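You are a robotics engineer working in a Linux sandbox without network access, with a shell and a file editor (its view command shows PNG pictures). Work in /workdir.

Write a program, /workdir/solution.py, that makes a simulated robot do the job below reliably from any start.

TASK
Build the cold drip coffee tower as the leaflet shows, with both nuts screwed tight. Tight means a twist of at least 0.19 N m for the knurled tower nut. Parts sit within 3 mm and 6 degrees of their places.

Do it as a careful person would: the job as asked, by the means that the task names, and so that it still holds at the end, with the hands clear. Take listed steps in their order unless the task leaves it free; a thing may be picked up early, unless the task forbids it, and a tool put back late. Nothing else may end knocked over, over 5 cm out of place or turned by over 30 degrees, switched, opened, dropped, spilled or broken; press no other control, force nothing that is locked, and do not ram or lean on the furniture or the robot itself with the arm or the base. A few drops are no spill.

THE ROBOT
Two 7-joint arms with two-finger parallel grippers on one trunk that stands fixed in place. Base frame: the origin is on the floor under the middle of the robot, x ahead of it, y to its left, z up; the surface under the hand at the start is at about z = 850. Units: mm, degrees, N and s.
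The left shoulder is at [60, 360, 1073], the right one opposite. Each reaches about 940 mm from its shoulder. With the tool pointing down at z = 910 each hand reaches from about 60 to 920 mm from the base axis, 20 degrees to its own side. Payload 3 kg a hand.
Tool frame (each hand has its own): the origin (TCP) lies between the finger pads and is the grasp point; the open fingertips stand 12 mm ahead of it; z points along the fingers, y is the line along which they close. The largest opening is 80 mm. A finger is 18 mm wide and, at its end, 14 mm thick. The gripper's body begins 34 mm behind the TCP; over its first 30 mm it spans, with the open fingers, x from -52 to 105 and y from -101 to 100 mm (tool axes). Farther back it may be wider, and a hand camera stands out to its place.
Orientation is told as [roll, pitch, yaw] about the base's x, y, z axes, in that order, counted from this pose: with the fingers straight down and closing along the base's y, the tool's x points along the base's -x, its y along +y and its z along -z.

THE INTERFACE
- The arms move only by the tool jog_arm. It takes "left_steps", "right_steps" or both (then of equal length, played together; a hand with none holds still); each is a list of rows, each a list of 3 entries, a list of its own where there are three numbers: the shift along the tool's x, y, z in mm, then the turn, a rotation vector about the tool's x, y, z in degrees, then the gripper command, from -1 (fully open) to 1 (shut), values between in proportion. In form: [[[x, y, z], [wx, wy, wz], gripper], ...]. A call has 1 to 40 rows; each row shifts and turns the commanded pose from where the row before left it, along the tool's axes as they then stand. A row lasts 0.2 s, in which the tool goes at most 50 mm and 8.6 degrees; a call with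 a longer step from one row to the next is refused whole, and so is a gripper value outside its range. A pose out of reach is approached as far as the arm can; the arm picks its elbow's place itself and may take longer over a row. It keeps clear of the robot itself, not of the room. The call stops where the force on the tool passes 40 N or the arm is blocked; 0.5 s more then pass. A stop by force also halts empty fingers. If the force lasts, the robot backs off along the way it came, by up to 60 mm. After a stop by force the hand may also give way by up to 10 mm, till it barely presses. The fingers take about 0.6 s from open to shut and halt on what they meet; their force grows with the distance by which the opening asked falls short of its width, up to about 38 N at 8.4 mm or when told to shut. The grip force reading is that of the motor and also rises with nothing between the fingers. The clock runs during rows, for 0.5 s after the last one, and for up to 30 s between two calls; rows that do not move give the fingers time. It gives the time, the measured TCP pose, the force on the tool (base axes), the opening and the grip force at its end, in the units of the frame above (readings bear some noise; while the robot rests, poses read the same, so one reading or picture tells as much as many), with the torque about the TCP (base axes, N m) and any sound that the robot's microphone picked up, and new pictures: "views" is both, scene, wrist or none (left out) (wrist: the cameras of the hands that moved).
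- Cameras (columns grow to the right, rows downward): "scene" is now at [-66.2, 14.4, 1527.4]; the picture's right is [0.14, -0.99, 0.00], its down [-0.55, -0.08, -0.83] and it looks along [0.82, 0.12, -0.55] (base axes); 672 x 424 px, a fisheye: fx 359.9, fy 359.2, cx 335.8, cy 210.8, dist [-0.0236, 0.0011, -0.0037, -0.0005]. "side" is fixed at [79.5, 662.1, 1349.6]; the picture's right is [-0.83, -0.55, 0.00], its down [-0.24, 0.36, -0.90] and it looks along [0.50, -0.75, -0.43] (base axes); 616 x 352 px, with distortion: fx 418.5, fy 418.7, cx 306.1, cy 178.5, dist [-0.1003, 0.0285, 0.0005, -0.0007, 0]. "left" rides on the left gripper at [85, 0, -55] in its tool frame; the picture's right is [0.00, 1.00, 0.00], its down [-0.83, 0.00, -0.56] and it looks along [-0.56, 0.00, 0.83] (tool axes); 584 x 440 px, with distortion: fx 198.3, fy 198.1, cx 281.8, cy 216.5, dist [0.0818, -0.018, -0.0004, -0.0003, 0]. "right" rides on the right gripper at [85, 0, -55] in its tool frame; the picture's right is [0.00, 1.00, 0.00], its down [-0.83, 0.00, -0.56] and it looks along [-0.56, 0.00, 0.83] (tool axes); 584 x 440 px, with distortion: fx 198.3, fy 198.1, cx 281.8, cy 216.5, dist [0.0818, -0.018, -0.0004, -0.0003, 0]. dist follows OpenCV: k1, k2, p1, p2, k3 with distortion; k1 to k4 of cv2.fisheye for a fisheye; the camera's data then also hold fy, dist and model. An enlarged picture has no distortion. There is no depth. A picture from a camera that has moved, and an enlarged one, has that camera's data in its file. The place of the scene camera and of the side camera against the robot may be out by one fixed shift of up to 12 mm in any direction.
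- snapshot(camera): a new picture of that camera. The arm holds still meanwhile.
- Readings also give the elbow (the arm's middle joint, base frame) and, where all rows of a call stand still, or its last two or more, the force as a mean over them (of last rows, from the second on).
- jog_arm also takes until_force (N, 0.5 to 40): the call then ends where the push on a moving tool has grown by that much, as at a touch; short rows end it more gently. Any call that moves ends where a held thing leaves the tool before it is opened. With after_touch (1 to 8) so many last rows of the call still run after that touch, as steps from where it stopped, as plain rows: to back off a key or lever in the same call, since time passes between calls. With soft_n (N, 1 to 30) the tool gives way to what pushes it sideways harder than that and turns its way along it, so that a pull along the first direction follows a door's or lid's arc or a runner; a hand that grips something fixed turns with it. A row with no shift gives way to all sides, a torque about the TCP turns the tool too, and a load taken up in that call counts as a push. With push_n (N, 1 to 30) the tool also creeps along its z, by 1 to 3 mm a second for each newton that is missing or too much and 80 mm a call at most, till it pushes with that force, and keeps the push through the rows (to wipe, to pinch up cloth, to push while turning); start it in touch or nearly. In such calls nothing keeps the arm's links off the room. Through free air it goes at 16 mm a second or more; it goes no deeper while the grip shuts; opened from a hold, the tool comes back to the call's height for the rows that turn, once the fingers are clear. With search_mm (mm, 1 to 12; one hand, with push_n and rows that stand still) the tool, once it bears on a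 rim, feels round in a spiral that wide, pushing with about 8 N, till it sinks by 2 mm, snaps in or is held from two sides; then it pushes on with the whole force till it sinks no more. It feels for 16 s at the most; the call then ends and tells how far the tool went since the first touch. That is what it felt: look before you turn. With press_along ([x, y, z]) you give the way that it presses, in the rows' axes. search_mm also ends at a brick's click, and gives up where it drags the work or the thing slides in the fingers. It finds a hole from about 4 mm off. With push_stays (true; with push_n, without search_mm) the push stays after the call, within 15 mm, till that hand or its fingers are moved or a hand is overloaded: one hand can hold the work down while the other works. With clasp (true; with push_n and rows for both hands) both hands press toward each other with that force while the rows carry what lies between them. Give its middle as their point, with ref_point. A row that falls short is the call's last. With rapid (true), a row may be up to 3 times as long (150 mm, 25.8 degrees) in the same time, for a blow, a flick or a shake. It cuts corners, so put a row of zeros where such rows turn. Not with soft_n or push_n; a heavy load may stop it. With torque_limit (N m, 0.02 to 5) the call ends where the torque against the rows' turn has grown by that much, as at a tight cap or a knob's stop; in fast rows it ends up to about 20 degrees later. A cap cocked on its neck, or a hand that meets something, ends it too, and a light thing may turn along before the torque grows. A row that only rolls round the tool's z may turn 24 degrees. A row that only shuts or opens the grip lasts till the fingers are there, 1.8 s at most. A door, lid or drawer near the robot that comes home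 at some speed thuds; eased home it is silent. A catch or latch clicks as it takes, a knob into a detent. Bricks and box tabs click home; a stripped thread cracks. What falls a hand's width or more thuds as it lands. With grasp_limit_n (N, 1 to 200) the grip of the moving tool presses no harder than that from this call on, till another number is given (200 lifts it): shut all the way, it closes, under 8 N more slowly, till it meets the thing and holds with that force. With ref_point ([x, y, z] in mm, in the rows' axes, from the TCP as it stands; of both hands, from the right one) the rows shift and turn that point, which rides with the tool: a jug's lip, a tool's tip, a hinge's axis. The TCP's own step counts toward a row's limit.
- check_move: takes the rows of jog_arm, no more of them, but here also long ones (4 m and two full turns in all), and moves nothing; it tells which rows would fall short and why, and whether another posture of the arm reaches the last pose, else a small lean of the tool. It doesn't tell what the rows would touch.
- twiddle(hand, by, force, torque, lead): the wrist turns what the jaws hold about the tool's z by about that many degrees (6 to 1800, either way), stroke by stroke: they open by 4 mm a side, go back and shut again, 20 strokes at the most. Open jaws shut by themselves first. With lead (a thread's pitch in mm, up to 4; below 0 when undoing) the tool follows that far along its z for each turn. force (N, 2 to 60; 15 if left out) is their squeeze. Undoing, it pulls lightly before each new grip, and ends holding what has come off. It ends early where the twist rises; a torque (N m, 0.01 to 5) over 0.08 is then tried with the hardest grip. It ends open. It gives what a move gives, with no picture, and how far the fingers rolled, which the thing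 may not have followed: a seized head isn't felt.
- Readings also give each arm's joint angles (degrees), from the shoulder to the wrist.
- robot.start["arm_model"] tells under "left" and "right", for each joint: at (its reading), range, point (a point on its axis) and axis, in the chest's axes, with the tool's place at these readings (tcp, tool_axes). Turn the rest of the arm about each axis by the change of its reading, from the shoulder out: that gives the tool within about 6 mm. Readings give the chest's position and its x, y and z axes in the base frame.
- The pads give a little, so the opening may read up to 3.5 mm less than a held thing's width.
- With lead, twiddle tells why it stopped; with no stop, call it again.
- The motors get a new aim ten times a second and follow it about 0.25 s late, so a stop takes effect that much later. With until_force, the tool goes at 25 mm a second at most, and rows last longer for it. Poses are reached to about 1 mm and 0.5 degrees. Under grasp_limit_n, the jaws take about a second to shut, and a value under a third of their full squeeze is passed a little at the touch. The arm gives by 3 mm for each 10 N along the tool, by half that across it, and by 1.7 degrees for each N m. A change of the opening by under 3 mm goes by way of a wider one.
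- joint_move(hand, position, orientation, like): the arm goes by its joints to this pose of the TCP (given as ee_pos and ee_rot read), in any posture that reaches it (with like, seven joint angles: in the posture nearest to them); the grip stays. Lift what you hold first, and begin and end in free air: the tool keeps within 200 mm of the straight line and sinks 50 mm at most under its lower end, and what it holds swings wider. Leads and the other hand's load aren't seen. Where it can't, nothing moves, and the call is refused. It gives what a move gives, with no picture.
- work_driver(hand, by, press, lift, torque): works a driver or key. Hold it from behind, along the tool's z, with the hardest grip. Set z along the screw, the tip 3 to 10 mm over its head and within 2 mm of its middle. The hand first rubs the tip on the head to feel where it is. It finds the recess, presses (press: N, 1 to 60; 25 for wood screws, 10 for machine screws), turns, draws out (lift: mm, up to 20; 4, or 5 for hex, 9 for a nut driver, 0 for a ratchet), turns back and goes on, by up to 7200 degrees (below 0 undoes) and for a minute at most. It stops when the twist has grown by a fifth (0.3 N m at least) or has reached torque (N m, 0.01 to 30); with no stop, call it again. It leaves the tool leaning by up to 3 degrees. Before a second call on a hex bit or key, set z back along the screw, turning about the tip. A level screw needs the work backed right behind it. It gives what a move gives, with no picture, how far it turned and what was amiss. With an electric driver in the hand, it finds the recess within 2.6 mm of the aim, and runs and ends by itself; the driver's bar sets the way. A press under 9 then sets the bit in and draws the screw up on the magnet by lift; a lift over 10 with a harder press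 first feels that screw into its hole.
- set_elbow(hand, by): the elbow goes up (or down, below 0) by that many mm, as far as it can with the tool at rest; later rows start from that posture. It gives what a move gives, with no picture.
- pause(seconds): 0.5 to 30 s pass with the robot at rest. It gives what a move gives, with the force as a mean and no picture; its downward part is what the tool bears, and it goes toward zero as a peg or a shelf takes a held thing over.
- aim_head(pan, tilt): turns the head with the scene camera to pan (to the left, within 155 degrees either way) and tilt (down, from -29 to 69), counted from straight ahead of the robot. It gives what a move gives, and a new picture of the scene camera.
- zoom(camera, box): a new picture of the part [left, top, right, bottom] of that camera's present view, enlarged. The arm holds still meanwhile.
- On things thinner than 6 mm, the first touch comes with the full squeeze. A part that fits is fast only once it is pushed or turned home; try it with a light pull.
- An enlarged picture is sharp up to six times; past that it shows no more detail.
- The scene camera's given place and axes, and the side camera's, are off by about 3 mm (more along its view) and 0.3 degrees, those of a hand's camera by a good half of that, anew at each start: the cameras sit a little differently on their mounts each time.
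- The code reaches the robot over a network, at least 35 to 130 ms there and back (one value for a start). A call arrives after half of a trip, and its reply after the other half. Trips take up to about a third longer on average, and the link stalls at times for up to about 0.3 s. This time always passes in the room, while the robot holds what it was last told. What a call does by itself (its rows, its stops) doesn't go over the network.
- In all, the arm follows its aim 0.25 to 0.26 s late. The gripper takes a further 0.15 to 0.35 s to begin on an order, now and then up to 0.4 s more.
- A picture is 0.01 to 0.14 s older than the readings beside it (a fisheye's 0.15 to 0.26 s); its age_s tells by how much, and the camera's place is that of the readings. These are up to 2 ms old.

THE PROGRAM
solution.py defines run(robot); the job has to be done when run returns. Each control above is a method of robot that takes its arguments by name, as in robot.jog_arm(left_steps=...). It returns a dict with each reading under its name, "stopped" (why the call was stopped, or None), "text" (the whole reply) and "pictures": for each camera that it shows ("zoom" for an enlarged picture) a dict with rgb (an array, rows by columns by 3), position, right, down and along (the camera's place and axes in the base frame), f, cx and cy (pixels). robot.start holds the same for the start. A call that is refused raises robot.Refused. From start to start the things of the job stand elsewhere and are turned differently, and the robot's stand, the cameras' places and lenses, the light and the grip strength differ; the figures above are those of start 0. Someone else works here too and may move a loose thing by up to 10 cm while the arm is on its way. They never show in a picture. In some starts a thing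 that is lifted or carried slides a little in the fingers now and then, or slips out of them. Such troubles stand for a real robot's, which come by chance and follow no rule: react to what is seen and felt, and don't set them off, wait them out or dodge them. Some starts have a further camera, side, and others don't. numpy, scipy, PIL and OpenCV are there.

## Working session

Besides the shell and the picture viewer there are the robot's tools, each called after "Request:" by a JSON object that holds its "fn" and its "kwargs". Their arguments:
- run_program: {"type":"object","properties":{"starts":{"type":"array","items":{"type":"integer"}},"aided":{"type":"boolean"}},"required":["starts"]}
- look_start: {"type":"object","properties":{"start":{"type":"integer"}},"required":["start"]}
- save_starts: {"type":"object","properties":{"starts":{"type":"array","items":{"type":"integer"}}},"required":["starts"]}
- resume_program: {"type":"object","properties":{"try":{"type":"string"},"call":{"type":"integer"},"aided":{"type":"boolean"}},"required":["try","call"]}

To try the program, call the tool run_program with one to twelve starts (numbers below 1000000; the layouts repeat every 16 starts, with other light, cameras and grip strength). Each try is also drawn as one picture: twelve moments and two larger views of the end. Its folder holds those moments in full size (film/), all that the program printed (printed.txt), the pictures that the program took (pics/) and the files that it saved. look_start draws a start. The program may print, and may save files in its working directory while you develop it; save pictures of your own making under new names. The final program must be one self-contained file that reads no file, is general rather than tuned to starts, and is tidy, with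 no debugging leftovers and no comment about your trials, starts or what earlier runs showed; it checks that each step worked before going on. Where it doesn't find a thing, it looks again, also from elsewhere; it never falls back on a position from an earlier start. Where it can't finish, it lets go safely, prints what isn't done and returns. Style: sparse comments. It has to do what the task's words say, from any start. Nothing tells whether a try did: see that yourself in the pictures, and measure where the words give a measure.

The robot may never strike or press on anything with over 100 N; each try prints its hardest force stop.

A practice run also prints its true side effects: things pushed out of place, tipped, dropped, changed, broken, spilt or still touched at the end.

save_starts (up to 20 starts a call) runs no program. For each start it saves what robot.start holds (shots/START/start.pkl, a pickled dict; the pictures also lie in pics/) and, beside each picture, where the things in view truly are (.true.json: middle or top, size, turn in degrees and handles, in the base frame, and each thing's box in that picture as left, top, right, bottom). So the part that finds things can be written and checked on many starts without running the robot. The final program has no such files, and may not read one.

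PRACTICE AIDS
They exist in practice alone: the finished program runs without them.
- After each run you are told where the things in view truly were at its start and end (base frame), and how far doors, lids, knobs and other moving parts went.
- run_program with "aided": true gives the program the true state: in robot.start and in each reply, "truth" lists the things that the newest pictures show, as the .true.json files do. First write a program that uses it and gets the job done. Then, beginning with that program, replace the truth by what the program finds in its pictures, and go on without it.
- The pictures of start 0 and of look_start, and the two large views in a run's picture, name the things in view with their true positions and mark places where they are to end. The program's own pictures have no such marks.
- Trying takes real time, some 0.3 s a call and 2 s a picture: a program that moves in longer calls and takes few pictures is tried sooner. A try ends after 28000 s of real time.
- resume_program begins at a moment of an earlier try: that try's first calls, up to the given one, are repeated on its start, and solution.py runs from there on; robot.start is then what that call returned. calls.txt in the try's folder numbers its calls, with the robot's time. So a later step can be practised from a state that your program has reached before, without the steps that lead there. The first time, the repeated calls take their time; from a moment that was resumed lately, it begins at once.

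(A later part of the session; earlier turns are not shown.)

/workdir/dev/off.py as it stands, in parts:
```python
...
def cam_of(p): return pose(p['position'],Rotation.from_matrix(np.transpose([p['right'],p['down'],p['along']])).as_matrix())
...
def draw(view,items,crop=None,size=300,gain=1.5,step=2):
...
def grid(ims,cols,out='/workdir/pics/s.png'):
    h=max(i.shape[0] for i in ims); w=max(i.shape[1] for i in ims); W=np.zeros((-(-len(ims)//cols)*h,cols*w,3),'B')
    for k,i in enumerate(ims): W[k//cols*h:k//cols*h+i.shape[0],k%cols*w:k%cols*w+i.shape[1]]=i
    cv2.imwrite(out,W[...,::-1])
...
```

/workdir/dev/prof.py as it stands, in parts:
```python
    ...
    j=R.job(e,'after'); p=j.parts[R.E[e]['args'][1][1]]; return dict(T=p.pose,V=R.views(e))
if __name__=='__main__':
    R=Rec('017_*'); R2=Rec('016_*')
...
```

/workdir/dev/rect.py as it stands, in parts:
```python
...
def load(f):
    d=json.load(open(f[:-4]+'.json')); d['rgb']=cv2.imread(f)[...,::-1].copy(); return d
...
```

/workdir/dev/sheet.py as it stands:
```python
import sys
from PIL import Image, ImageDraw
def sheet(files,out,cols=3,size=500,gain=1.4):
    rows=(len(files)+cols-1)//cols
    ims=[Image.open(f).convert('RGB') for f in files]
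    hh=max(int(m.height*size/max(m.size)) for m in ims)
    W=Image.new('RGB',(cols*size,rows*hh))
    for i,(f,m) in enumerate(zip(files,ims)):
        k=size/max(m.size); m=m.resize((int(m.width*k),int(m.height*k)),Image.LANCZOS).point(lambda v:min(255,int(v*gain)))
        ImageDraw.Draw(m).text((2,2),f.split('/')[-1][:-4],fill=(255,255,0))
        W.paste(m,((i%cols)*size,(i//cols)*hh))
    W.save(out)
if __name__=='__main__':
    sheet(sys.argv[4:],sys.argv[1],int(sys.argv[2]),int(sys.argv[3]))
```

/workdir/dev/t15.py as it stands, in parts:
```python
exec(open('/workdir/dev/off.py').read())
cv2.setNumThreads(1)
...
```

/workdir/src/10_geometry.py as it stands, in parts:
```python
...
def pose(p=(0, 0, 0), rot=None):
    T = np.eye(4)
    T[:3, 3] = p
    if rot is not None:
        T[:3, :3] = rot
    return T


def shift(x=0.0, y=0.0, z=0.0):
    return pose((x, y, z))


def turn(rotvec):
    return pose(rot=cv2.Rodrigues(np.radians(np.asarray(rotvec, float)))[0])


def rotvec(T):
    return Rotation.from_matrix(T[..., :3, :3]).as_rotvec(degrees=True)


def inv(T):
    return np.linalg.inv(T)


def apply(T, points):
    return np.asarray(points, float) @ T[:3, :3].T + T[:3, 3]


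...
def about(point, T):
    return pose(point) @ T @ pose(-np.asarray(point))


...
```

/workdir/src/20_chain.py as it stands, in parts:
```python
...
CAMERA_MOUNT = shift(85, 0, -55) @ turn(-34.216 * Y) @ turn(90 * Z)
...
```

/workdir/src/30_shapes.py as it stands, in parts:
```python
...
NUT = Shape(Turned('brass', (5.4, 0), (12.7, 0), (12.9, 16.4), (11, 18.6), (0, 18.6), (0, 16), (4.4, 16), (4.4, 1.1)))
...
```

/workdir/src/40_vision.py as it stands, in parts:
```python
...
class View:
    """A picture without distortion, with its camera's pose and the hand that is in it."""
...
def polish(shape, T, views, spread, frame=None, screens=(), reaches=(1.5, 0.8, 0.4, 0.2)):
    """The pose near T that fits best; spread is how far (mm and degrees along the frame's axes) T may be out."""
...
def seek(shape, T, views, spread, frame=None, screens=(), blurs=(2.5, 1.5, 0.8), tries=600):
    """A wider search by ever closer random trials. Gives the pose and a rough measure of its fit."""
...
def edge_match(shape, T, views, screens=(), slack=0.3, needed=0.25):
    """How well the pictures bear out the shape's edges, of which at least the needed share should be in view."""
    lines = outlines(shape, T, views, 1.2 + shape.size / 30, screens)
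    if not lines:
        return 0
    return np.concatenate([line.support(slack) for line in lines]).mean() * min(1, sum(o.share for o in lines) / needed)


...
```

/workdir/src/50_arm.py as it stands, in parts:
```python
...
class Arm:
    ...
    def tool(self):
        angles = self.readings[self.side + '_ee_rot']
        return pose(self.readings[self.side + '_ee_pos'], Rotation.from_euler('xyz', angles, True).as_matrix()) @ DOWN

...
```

```bash
cd /workdir; R=runs/047_start1704; awk '{printf "%s:%s:%s ", $1,int($2),substr($4,1,3); if (NF>4) printf "(%s %s) ",$5,$6}' $R/calls.txt | tr ' ' '\n' | tail -n 480 | tr '\n' ' ' | cut -c1-5000; echo; python3 - <<'E'
import json,glob,os
fs=sorted(glob.glob('/workdir/runs/047_start1704/pics/*_zoom.json'),key=lambda f:int(os.path.basename(f).split('_')[0]))
last=None
for f in fs[-150:]:
    j=json.load(open(f)); p=[round(x) for x in j['position']]
    if p!=last: print(os.path.basename(f)[:-10], p, [round(x,2) for x in j['along']], end=' | ')
    last=p
E
```

```text
503:679:jog 504:681:joi 505:682:joi 506:682:zoo 507:683:zoo 508:684:joi 509:685:jog 510:685:zoo 511:685:zoo 512:687:pau 513:687:joi 514:688:joi 515:689:joi 516:690:joi 517:691:joi 518:692:joi 519:693:joi 520:693:joi 521:695:jog 522:697:jog 523:697:zoo 524:697:zoo 525:698:jog 526:701:joi 527:703:joi 528:703:zoo 529:707:jog 530:707:zoo 531:710:jog 532:711:jog 533:714:jog 534:716:joi 535:719:joi 536:719:zoo 537:719:zoo 538:720:joi 539:720:zoo 540:720:zoo 541:721:joi 542:723:jog 543:723:zoo 544:723:zoo 545:724:pau 546:725:joi 547:726:joi 548:727:joi 549:728:joi 550:729:joi 551:729:joi 552:730:joi 553:731:joi 554:732:joi 555:733:joi 556:734:joi 557:735:joi 558:735:joi 559:736:joi 560:738:jog 561:739:jog 562:741:jog 563:742:joi 564:743:jog 565:743:zoo 566:744:joi 567:745:joi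 568:747:jog 569:748:jog 570:813:twi 571:814:jog 572:816:jog 573:819:joi 574:822:joi 575:823:jog 576:823:zoo 577:824:joi 578:825:joi 579:834:twi 580:834:jog 581:836:jog 582:839:joi 583:842:joi 584:843:jog 585:843:zoo 586:844:joi 587:845:joi 588:912:twi 589:912:jog 590:914:jog 591:918:joi 592:920:joi 593:920:jog 594:920:zoo 595:922:joi 596:922:joi 597:925:jog 598:925:joi 599:927:jog 600:928:jog 601:929:jog 602:930:jog 603:931:joi 604:932:jog 605:937:jog 606:938:jog 607:938:zoo 608:939:joi 609:942:jog 610:943:joi 611:945:jog 612:951:jog 613:952:jog 614:952:zoo 615:953:joi 616:957:jog 617:958:joi 618:959:jog 619:961:jog 620:962:jog 621:963:jog 622:965:jog 623:967:joi 624:969:joi 625:969:zoo 626:973:jog 627:973:zoo 628:976:jog 629:977:jog 630:980:jog 631:981:joi 632:982:joi 633:983:zoo 634:983:zoo 635:986:joi 636:986:zoo 637:987:zoo 638:988:joi 639:989:jog 640:991:jog 641:992:joi 642:992:zoo 643:992:zoo 644:993:joi 645:995:jog 646:996:jog 647:998:joi 648:1000:joi 649:1000:zoo 650:1000:zoo 651:1004:joi 652:1007:joi 653:1009:joi 654:1011:joi 655:1012:jog 656:1013:joi 657:1014:joi 658:1015:joi 659:1016:joi 660:1017:joi 661:1018:joi 662:1018:joi 663:1019:joi 664:1021:joi 665:1023:joi 666:1023:zoo 667:1025:joi 668:1027:joi 669:1029:joi 670:1030:jog 671:1031:joi 672:1032:joi 673:1033:joi 674:1034:joi 675:1035:joi 676:1035:joi 677:1036:joi 678:1037:joi 679:1039:joi 680:1041:joi 681:1041:zoo 682:1044:joi 683:1045:joi 684:1047:joi 685:1048:jog 686:1049:joi 687:1050:joi 688:1051:joi 689:1052:joi 690:1053:joi 691:1054:joi 692:1054:joi 693:1055:joi 694:1057:joi 695:1059:joi 696:1059:zoo 697:1061:joi 698:1063:joi 699:1065:joi 700:1066:jog 701:1067:joi 702:1067:joi 703:1068:joi 704:1069:joi 705:1070:joi 706:1071:joi 707:1072:joi 708:1073:joi 709:1075:joi 710:1076:joi 711:1077:zoo 712:1079:joi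 713:1081:joi 714:1083:joi 715:1084:jog 716:1084:joi 717:1085:joi 718:1086:joi 719:1087:joi 720:1088:joi 721:1089:joi 722:1090:joi 723:1091:joi 724:1092:joi 725:1095:joi 726:1095:zoo 727:1098:joi 728:1100:joi 729:1102:joi 730:1103:jog 731:1104:joi 732:1105:joi 733:1106:joi 734:1107:joi 735:1108:joi 736:1109:joi 737:1110:joi 738:1111:joi 739:1113:joi 740:1115:joi 741:1115:zoo 742:1118:joi 743:1120:joi 744:1122:joi 745:1123:jog 746:1124:joi 747:1125:joi 748:1126:joi 749:1127:joi 750:1128:joi 751:1129:joi 752:1129:joi 753:1130:joi 754:1133:joi 755:1135:joi 756:1135:zoo 757:1137:joi 758:1139:joi 759:1142:joi 760:1143:jog 761:1144:joi 762:1145:joi 763:1146:joi 764:1147:joi 765:1148:joi 766:1149:joi 767:1149:joi 768:1150:joi 769:1153:joi 770:1154:joi 771:1155:zoo 772:1157:joi 773:1160:joi 774:1161:joi 775:1163:jog 776:1164:joi 777:1165:joi 778:1166:joi 779:1167:joi 780:1167:joi 781:1168:joi 782:1169:joi 783:1170:joi 784:1172:joi 785:1174:joi 786:1174:zoo 787:1176:joi 788:1178:joi 789:1180:joi 790:1180:jog 791:1181:joi 792:1182:joi 793:1183:joi 794:1184:joi 795:1185:joi 796:1186:joi 797:1187:joi 798:1188:joi 799:1189:joi 800:1191:joi 801:1191:zoo 802:1194:joi 803:1196:joi 804:1198:joi 805:1199:jog 806:1199:joi 807:1200:joi 808:1201:joi 809:1202:joi 810:1203:joi 811:1204:joi 812:1205:joi 813:1206:joi 814:1207:joi 815:1209:joi 816:1210:zoo 817:1212:joi 818:1215:joi 819:1217:joi 820:1217:jog 821:1218:joi 822:1220:joi 823:1221:joi 824:1221:joi 825:1223:joi 826:1224:joi 827:1225:joi 828:1226:joi 829:1227:joi 830:1229:joi 831:1229:zoo 832:1232:joi 833:1235:joi 834:1236:joi 835:1237:jog 836:1238:joi 837:1239:joi 838:1240:joi 839:1241:joi 840:1242:joi 841:1243:joi 842:1243:joi 843:1244:joi 844:1247:joi 845:1249:joi 846:1249:zoo 847:1251:joi 848:1254:joi 849:1256:joi 850:1256:jog 851:1258:joi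 852:1259:joi 853:1260:joi 854:1261:joi 855:1262:joi 856:1263:joi 857:1264:joi 858:1265:joi 859:1267:joi 860:1268:joi 861:1269:zoo 862:1271:joi 863:1273:joi 864:1275:joi 865:1276:jog 866:1277:joi 867:1278:joi 868:1279:joi 869:1280:joi 870:1281:joi 871:1282:joi 872:1283:joi 873:1284:joi 874:1286:joi 875:1288:joi 876:1288:zoo 877:1291:joi 878:1293:joi 879:1295:joi 880:1296:jog 881:1297:joi 882:1298:joi 883:1299:joi 884:1300:joi 885:1301:joi 886:1302:joi 887:1303:joi 888:1304:joi 889:1305:joi 890:1307:joi 891:1307:zoo 892:1310:joi 893:1311:joi 894:1314:joi 895:1315:jog 896:1316:joi 897:1317:joi 898:1318:j

120 [520, 34, 935] [0.98, -0.03, -0.18] | 131 [516, 33, 952] [0.98, -0.03, -0.18] | 132 [516, 34, 952] [0.98, -0.03, -0.18] | 138 [633, -97, 1012] [0.54, -0.15, -0.83] | 141 [633, -97, 968] [0.54, -0.15, -0.83] | 148 [571, -41, 1210] [0.3, 0.48, -0.82] | 153 [572, -41, 1029] [0.3, 0.48, -0.82] | 164 [571, -40, 1048] [0.3, 0.48, -0.82] | 172 [633, 240, 1066] [0.65, 0.0, -0.76] | 174 [676, 240, 1052] [0.65, 0.0, -0.76] | 183 [639, -56, 1321] [-0.45, 0.47, -0.76] | 187 [638, -57, 1302] [-0.45, 0.48, -0.75] | 188 [638, -57, 1301] [-0.45, 0.48, -0.75] | 215 [641, -57, 1093] [-0.46, 0.49, -0.75] | 224 [588, 382, 944] [0.96, -0.26, 0.07] | 226 [626, 372, 920] [0.96, -0.26, 0.07] | 233 [598, 183, 1181] [0.23, -0.97, 0.07] | 237 [598, 184, 1161] [0.23, -0.97, 0.07] | 264 [598, 187, 954] [0.23, -0.97, 0.07] | 265 [598, 186, 954] [0.23, -0.97, 0.07] | 270 [689, 347, 1014] [-0.16, -0.55, -0.82] | 272 [686, 349, 970] [-0.14, -0.54, -0.83] | 278 [641, 112, 1202] [-0.16, -0.54, -0.83] | 279 [642, 113, 1201] [-0.16, -0.54, -0.83] | 282 [642, 113, 1181] [-0.16, -0.54, -0.83] | 316 [641, 115, 1075] [-0.15, -0.54, -0.83] | 323 [729, -191, 950] [0.95, 0.25, -0.19] | 326 [762, -184, 916] [0.95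, 0.25, -0.19] | 332 [516, 34, 1178] [0.98, -0.03, -0.19] | 336 [515, 34, 1036] [0.98, -0.03, -0.19] | 349 [515, 35, 1049] [0.98, -0.03, -0.18] | 356 [794, 141, 1011] [-0.2, -0.73, -0.65] | 359 [792, 132, 967] [-0.19, -0.73, -0.65] | 365 [668, 112, 1218] [-0.4, -0.64, -0.65] | 369 [669, 114, 1137] [-0.4, -0.64, -0.65] | 386 [669, 114, 1130] [-0.4, -0.65, -0.65] | 391 [511, -294, 1011] [0.56, 0.0, -0.83] | 393 [510, -295, 969] [0.56, 0.0, -0.83] | 400 [556, -27, 1210] [0.41, 0.38, -0.83] | 404 [555, -28, 1130] [0.41, 0.38, -0.83] | 415 [554, -28, 1149] [0.41, 0.38, -0.83] | 416 [555, -28, 1149] [0.41, 0.38, -0.83] | 422 [671, 332, 1093] [0.49, -0.28, -0.83] | 425 [672, 332, 1048] [0.49, -0.28, -0.83] | 431 [746, 516, 1171] [0.04, -0.76, -0.65] | 433 [587, 449, 1172] [0.63, -0.38, -0.68] | 435 [656, 291, 1187] [0.45, -0.16, -0.88] | 437 [806, 351, 1092] [-0.4, -0.4, -0.83] | 439 [807, 351, 1048] [-0.4, -0.4, -0.83] | 446 [698, -10, 1290] [-0.54, -0.13, -0.83] | 450 [701, -11, 1268] [-0.55, -0.13, -0.82] | 469 [699, -11, 1171] [-0.55, -0.13, -0.82] | 474 [617, -94, 1277] [-0.25, 0.17, -0.95] | 476 [614, 131, 1265] [0.04, -0.76, -0.64] | 478 [454, -32, 1265] [0.72, -0.15, -0.67] | 481 [662, 213, 1093] [0.54, -0.14, -0.83] | 483 [663, 212, 1047] [0.54, -0.14, -0.83] | 489 [743, 415, 1172] [0.04, -0.76, -0.64] | 491 [655, 188, 1187] [0.5, 0.0, -0.87] | 493 [586, 29, 1171] [0.62, 0.39, -0.68] | 497 [792, 190, 1109] [-0.33, 0.0, -0.95] | 500 [802, 190, 1066] [-0.33, 0.0, -0.95] | 506 [684, 108, 1309] [-0.32, -0.07, -0.95] | 510 [685, 109, 1288] [-0.33, -0.08, -0.94] | 530 [686, 107, 1188] [-0.33, -0.08, -0.94] | 534 [620, -67, 1266] [-0.23, 0.65, -0.73] | 536 [618, 159, 1277] [-0.12, -0.47, -0.88] | 538 [458, 92, 1265] [0.76, 0.0, -0.65] | 540 [533, 340, 1014] [0.28, -0.49, -0.82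] | 542 [532, 339, 970] [0.28, -0.49, -0.83] | 548 [577, 106, 1202] [0.27, -0.5, -0.83] | 549 [577, 106, 1201] [0.27, -0.5, -0.83] | 552 [577, 106, 1183] [0.27, -0.5, -0.83] | 566 [577, 106, 1182] [0.27, -0.5, -0.82] | 571 [445, 115, 1002] [0.49, -0.28, -0.83] | 573 [446, 115, 958] [0.49, -0.28, -0.83] | 579 [543, 15, 1208] [0.48, -0.3, -0.83] | 580 [543, 16, 1208] [0.48, -0.3, -0.83] | 582 [543, 16, 1213] [0.46, -0.29, -0.84] | 586 [544, 16, 1194] [0.46, -0.29, -0.84] | 609 [544, 15, 1205] [0.48, -0.3, -0.83] | 621 [543, 15, 1201] [0.48, -0.3, -0.83] | 630 [543, 14, 1200] [0.48, -0.3, -0.83] | 640 [543, 14, 1198] [0.48, -0.3, -0.83] | 653 [580, 48, 1166] [0.2, -0.53, -0.83] | 660 [592, 52, 1166] [0.13, -0.55, -0.83] | 672 [627, 337, 1013] [0.39, 0.34, -0.86] | 674 [632, 328, 969] [0.39, 0.34, -0.86] | 680 [525, 101, 1187] [0.75, -0.07, -0.65] | 683 [627, 196, 1159] [-0.06, -0.83, -0.55] | 684 [628, 196, 1160] [-0.07, -0.83, -0.55] | 696 [446, 210, 988] [0.41, -0.73, -0.55] | 715 [532, 33, 1357] [0.28, -0.64, -0.72] | 731 [532, 34, 1357] [0.28, -0.64, -0.71] | 764 [532, 33, 1357] [0.28, -0.64, -0.72] | 796 [533, 32, 1357] [0.28, -0.64, -0.72] | 813 [532, 33, 1357] [0.28, -0.64, -0.72] | 829 [532, 32, 1357] [0.28, -0.64, -0.72] | 862 [532, 33, 1357] [0.28, -0.64, -0.72] | 878 [532, 32, 1357] [0.28, -0.64, -0.72] | 927 [533, 33, 1357] [0.28, -0.64, -0.72] | 976 [532, 33, 1357] [0.28, -0.64, -0.72] | 992 [533, 33, 1357] [0.28, -0.64, -0.72] | 
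```

View /workdir/runs/047_start1704/film.png

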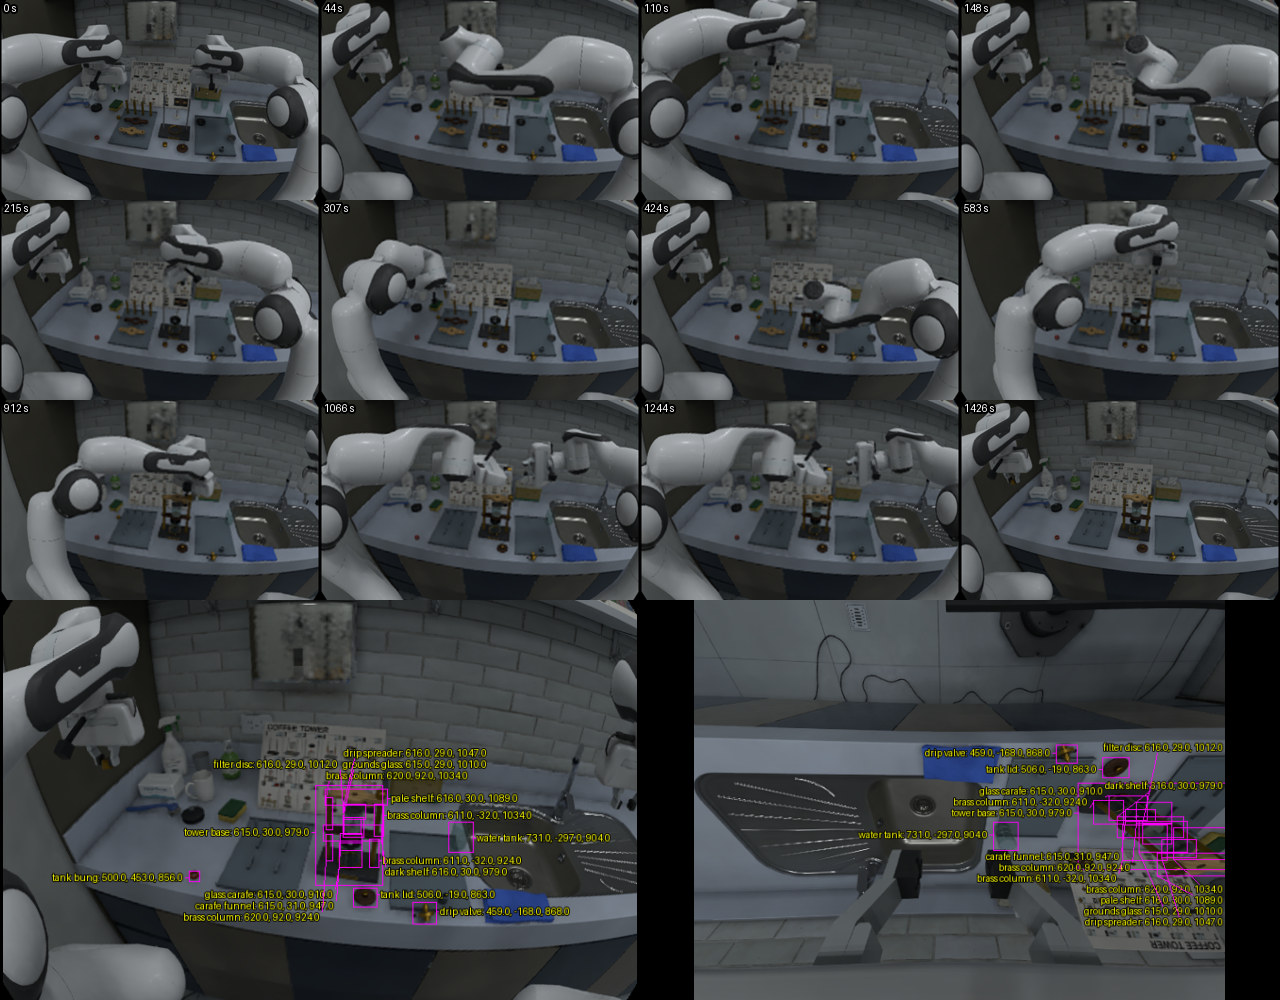

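```bash
cd /workdir && P=runs/047_start1704/pics; ls $P | grep png | awk -F_ '$1>=650 && $1<=735' | tr '\n' ' '; python3 - <<'E'
import json,glob,os
for f in sorted(glob.glob('/workdir/runs/047_start1704/pics/*_zoom.json')):
    n=int(os.path.basename(f).split('_')[0])
    if 650<=n<=735: j=json.load(open(f)); print(n,j['position'],j['right'],j['along'])
E
python3 dev/sheet.py pics/s.png 4 330 $(ls $P/*.png | awk -F/ '{split($NF,a,"_"); if (a[1]>=660 && a[1]<=731) print}'); sed -n 640,668p runs/047_start1704/calls.txt | cut -c1-150 | tr '\n' '|'; grep -n "'nut'" src/30_shapes.py src/45_find.py src/40_vision.py; grep -n "def hand_boxes" -A16 src/20_chain.py; grep -n "^NUT" src/30_shapes.py
```

```text
653_zoom.png 660_zoom.png 672_zoom.png 674_zoom.png 680_zoom.png 681_zoom.png 683_zoom.png 684_zoom.png 689_zoom.png 690_zoom.png 696_zoom.png 697_zoom.png 715_zoom.png 731_zoom.png 653 [580.4, 48.1, 1166.1] [0.9361, 0.3517, 0.0003] [0.1986, -0.5277, -0.8259]
660 [591.9, 51.5, 1166.2] [0.9736, 0.228, -0.0001] [0.1278, -0.5462, -0.8279]
672 [627.4, 337.2, 1012.6] [-0.8591, 0.47, -0.2025] [0.386, 0.3354, -0.8593]
674 [631.5, 328.0, 968.6] [-0.8588, 0.4712, -0.201] [0.3855, 0.3361, -0.8593]
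680 [524.9, 100.9, 1187.2] [0.0843, 0.9964, -0.0034] [0.7548, -0.0661, -0.6526]
681 [525.1, 101.0, 1187.2] [0.0835, 0.9965, -0.0034] [0.7548, -0.0655, -0.6527]
683 [627.4, 196.4, 1159.2] [0.9973, -0.0736, -0.0036] [-0.0635, -0.8336, -0.5486]
684 [628.3, 196.3, 1160.0] [0.9966, -0.0813, -0.0039] [-0.0701, -0.8331, -0.5488]
689 [628.1, 196.5, 1159.6] [0.9974, -0.0722, -0.0039] [-0.0625, -0.8337, -0.5487]
690 [628.2, 196.4, 1159.6] [0.9974, -0.0722, -0.0039] [-0.0625, -0.8337, -0.5486]
696 [446.2, 210.0, 987.8] [0.8688, 0.495, -0.001] [0.4143, -0.7282, -0.546]
697 [446.2, 210.1, 987.9] [0.8687, 0.4953, -0.0012] [0.4144, -0.7282, -0.5459]
715 [532.4, 32.9, 1356.8] [-0.9381, -0.3414, -0.0571] [0.2766, -0.6403, -0.7166]
731 [531.5, 33.9, 1356.6] [-0.9375, -0.3422, -0.0643] [0.2839, -0.6447, -0.7097]
640 991.1 s jog_arm|641 992.0 s joint_move|642 992.1 s zoom|643 992.3 s zoom|644 993.3 s joint_move|645 995.2 s jog_arm|646 996.6 s jog_arm|647 998.6 s joint_move|648 1000.1 s joint_move|649 1000.2 s zoom|650 1000.5 s zoom|651 1004.8 s joint_move|652 1007.4 s joint_move|653 1009.9 s joint_move|654 1011.6 s joint_move|655 1012.6 s jog_arm|656 1013.5 s joint_move|657 1014.4 s joint_move|658 1015.2 s joint_move|659 1016.2 s joint_move|660 1017.1 s joint_move|661 1018.0 s joint_move|662 1018.8 s joint_move|663 1019.7 s joint_move|664 1021.4 s joint_move|665 1023.2 s joint_move|666 1023.5 s zoom|667 1025.9 s joint_move|668 1027.8 s joint_move|src/30_shapes.py:187:    Kind('nut', NUT, 0.56, ((25.4, 13), (25.4, 16), (25.4, 19), (25.4, 9), (25.4, 4)), (24, 90, 180)),
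10:def hand_boxes(width):
11-    """Boxes (low and high corner, tool frame) of the hand; the first two are the pads."""
12-    boxes = []
13-    for half, y0, y1, z0, z1 in ((9, 0, 14.5, -6, 12), (10, 9, 21, -16, -6), (10.5, 11, 26.5, -34, -16)):
14-        y0, y1 = y0 + width / 2, y1 + width / 2
15-        boxes += [[[-half, y0, z0], [half, y1, z1]], [[-half, -y1, z0], [half, -y0, z1]]]
16-    return np.concatenate([boxes, HAND_BODY])
17-
18-
19-def hand_gap(tools, boxes, balls):
20-    """Least distance from the hand, at each tool pose, to the balls (x, y, z, radius)."""
21-    gaps = np.full(len(tools), 99.0)
22-    mid, half = (a.T[..., None].astype('f') for a in (boxes.mean(1), np.ptp(boxes, axis=1) / 2))
23-    centres, radii = np.ascontiguousarray(balls.T[:3], 'f'), balls[:, 3].astype('f')
24-    for i, T in enumerate(np.float32(tools)):
25-        p = T[:3, :3].T @ (centres - T[:3, 3:])
26-        near = (np.abs(p - np.float32([[30], [0], [-140]])) - radii < [[120], [135], [190]]).all(0)
151:NUT = Shape(Turned('brass', (5.4, 0), (12.7, 0), (12.9, 16.4), (11, 18.6), (0, 18.6), (0, 16), (4.4, 16), (4.4, 1.1)))
```

View /workdir/pics/s.png

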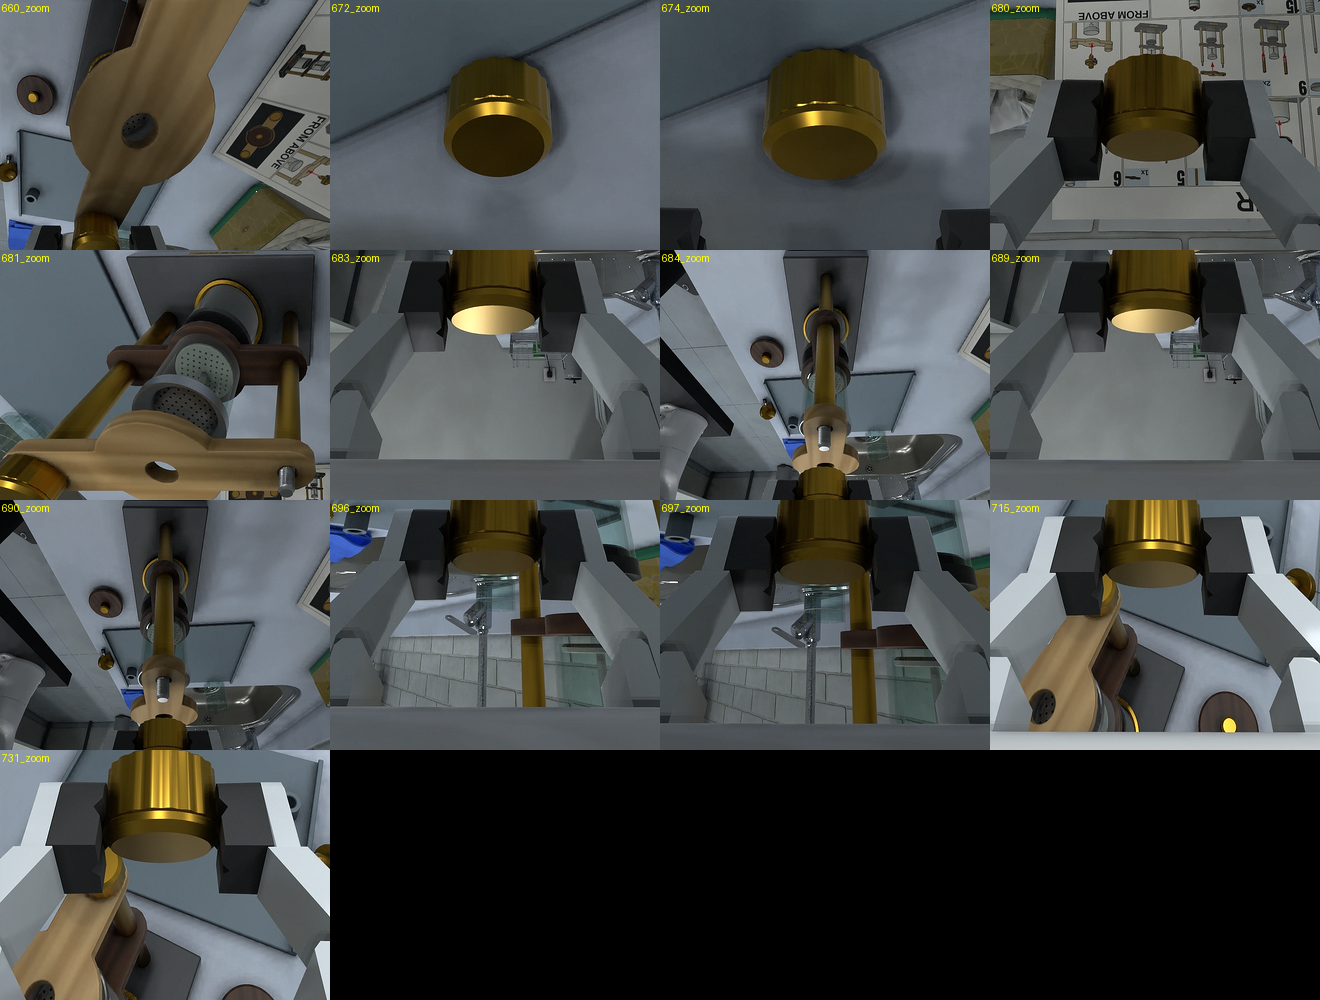

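```bash
cd /workdir && grep -n "^def seek" -A28 src/40_vision.py; grep -n "^def edge_match" -A8 src/40_vision.py; grep -n "^def polish" -A10 src/40_vision.py; cat > dev/t16.py <<'E'
exec(open('/workdir/dev/off.py').read())
import json
cv2.setNumThreads(1)
def view(n):
    b=f'/workdir/runs/047_start1704/pics/{n}_zoom'; p=json.load(open(b+'.json')); C=cam_of(p)
    return View(cv2.imread(b+'.png')[...,::-1].copy(),C,p['f'],(p['cx'],p['cy']),C@inv(CAMERA_MOUNT),24,(0,0))
if __name__=='__main__':
  v=view(680); print(v.tool[:3,3])
  ims=[]
  for h,dp in ((13,0),(16,0),(13,5),(13,-5)):
    T0=pose(apply(v.tool,3*Z)-h*Z); T0=about(apply(v.tool,3*Z),turn(dp*v.tool[:3,1]))@T0; H0=inv(v.tool)@T0
    for n in (680,731):
        w=view(n); T=w.tool@H0; frame=w.tool@shift(z=3)
        kept=polish(NUT,T,[w],(0.5,0.15,0.5,0.3,0.7,.15),frame,(),(0.8,0.4,0.2,0.1)); sp=(4,.2,4,.4,7,.3)
        slid=polish(NUT,seek(NUT,T,[w],sp,frame,tries=1500)[0],[w],sp,frame,(),(0.8,0.4,0.2,0.1))
        print(h,dp,n,*[(round(edge_match(NUT,A,[w],slack=.15),2),apply(inv(w.tool)@A,NUT.middle).round(1),rotvec(inv(T)@A).round(0)) for A in (kept,slid)])
        ims+=[draw(w,[(NUT,A)],size=300) for A in (kept,slid)]
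  grid(ims,4)
E
OMP_NUM_THREADS=1 timeout 40 python3 dev/t16.py
```

```text
173:def seek(shape, T, views, spread, frame=None, screens=(), blurs=(2.5, 1.5, 0.8), tries=600):
174-    """A wider search by ever closer random trials. Gives the pose and a rough measure of its fit."""
175-    frame = pose(apply(T, shape.middle)) if frame is None else frame
176-    random, twist, scatter, best = np.random.default_rng(0), np.zeros(6), np.array(spread, float), 0
177-    for blur in blurs:
178-        lines = outlines(shape, nudged(T, frame, twist), views, 3 + shape.size / 15, screens)
179-        if not lines:
180-            return T, 0
181-        flows = [line.flow(frame).reshape(-1, 6).T.astype('f') for line in lines]
182-        steps = np.zeros((1, 6))
183-        for _ in range(2):
184-            steps = np.vstack([steps, steps[random.integers(len(steps), size=tries // 2)]
185-                               + random.normal(size=(tries // 2, 6)) * scatter])
186-            fits = sum(sample(line.view.soft_edges(blur * line.scale),
187-                              line.uv.astype('f') + (steps.astype('f') @ flow).reshape(len(steps), -1, 2))
188-                       .reshape(len(steps), -1) @ line.doubled.ravel() for line, flow in zip(lines, flows))
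189-            fits = fits / 1000 / sum(len(line.points) for line in lines)
190-            order = np.argsort(0.003 * (((twist + steps) / spread) ** 2).sum(1) - fits)[:6]
191-            steps, best, scatter = steps[order], fits[order[0]], 0.62 * scatter
192-        twist += steps[0]
193-    return nudged(T, frame, twist), best
194-
195-
196-def edge_match(shape, T, views, screens=(), slack=0.3, needed=0.25):
197-    """How well the pictures bear out the shape's edges, of which at least the needed share should be in view."""
198-    lines = outlines(shape, T, views, 1.2 + shape.size / 30, screens)
199-    if not lines:
200-        return 0
201-    return np.concatenate([line.support(slack) for line in lines]).mean() * min(1, sum(o.share for o in lines) / needed)
196:def edge_match(shape, T, views, screens=(), slack=0.3, needed=0.25):
197-    """How well the pictures bear out the shape's edges, of which at least the needed share should be in view."""
198-    lines = outlines(shape, T, views, 1.2 + shape.size / 30, screens)
199-    if not lines:
200-        return 0
201-    return np.concatenate([line.support(slack) for line in lines]).mean() * min(1, sum(o.share for o in lines) / needed)
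202-
203-
204-def tone_match(shape, T, views):
163:def polish(shape, T, views, spread, frame=None, screens=(), reaches=(1.5, 0.8, 0.4, 0.2)):
164-    """The pose near T that fits best; spread is how far (mm and degrees along the frame's axes) T may be out."""
165-    frame = pose(apply(T, shape.middle)) if frame is None else frame
166-    twist = np.zeros(6)
167-    for reach in reaches:
168-        lines = outlines(shape, nudged(T, frame, twist), views, 1.2 + shape.size / 30, screens)
169-        twist += pull(lines, [line.flow(frame) for line in lines], reach, spread, twist)
170-    return nudged(T, frame, twist)
171-
172-
173-def seek(shape, T, views, spread, frame=None, screens=(), blurs=(2.5, 1.5, 0.8), tries=600):
[ 620.91   92.67 1156.15]
13 0 680 (np.float32(0.25), array([ 0.9, -0.1,  6.8]), array([-0., -1.,  0.])) (np.float32(0.46), array([-3.9, -0.9,  9.7]), array([-1., -3.,  0.]))
13 0 731 (np.float32(0.3), array([ 1.6, -0. ,  7.8]), array([0., 1., 0.])) (np.float32(0.3), array([-10.7,   0.1,   4.5]), array([ 2., 21.,  0.]))
16 0 680 (np.float32(0.11), array([1.4, 0. , 9.1]), array([ 0.,  0., -0.])) (np.float32(0.31), array([-7.9, -0.3, 12.8]), array([-1., -9., -0.]))
16 0 731 (np.float32(0.22), array([1.1, 0. , 8.7]), array([ 0.,  0., -0.])) (np.float32(0.46), array([-4.9, -0.7, 12.3]), array([-0.,  0., -1.]))
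13 5 680 (np.float32(0.24), array([0.8, 0. , 5.7]), array([-0.,  0., -0.])) (np.float32(0.18), array([-21.1,   0.1,   0.6]), array([ 3., 30., -0.]))
13 5 731 (np.float32(0.17), array([ 1.7, -0. ,  7.3]), array([0., 0., 0.])) (np.float32(0.3), array([-13.2,  -0.2,   6.4]), array([ 2., 17.,  0.]))
13 -5 680 (np.float32(0.19), array([ 0.5, -0.1,  6.5]), array([0., 1., 0.])) (np.float32(0.45), array([-4. , -0.9,  9.8]), array([-0.,  2., -0.]))
13 -5 731 (np.float32(0.21), array([0.5, 0. , 6.9]), array([ 0., -0.,  0.])) (np.float32(0.46), array([-4.9, -0.7, 12.3]), array([1., 5., 0.]))
```

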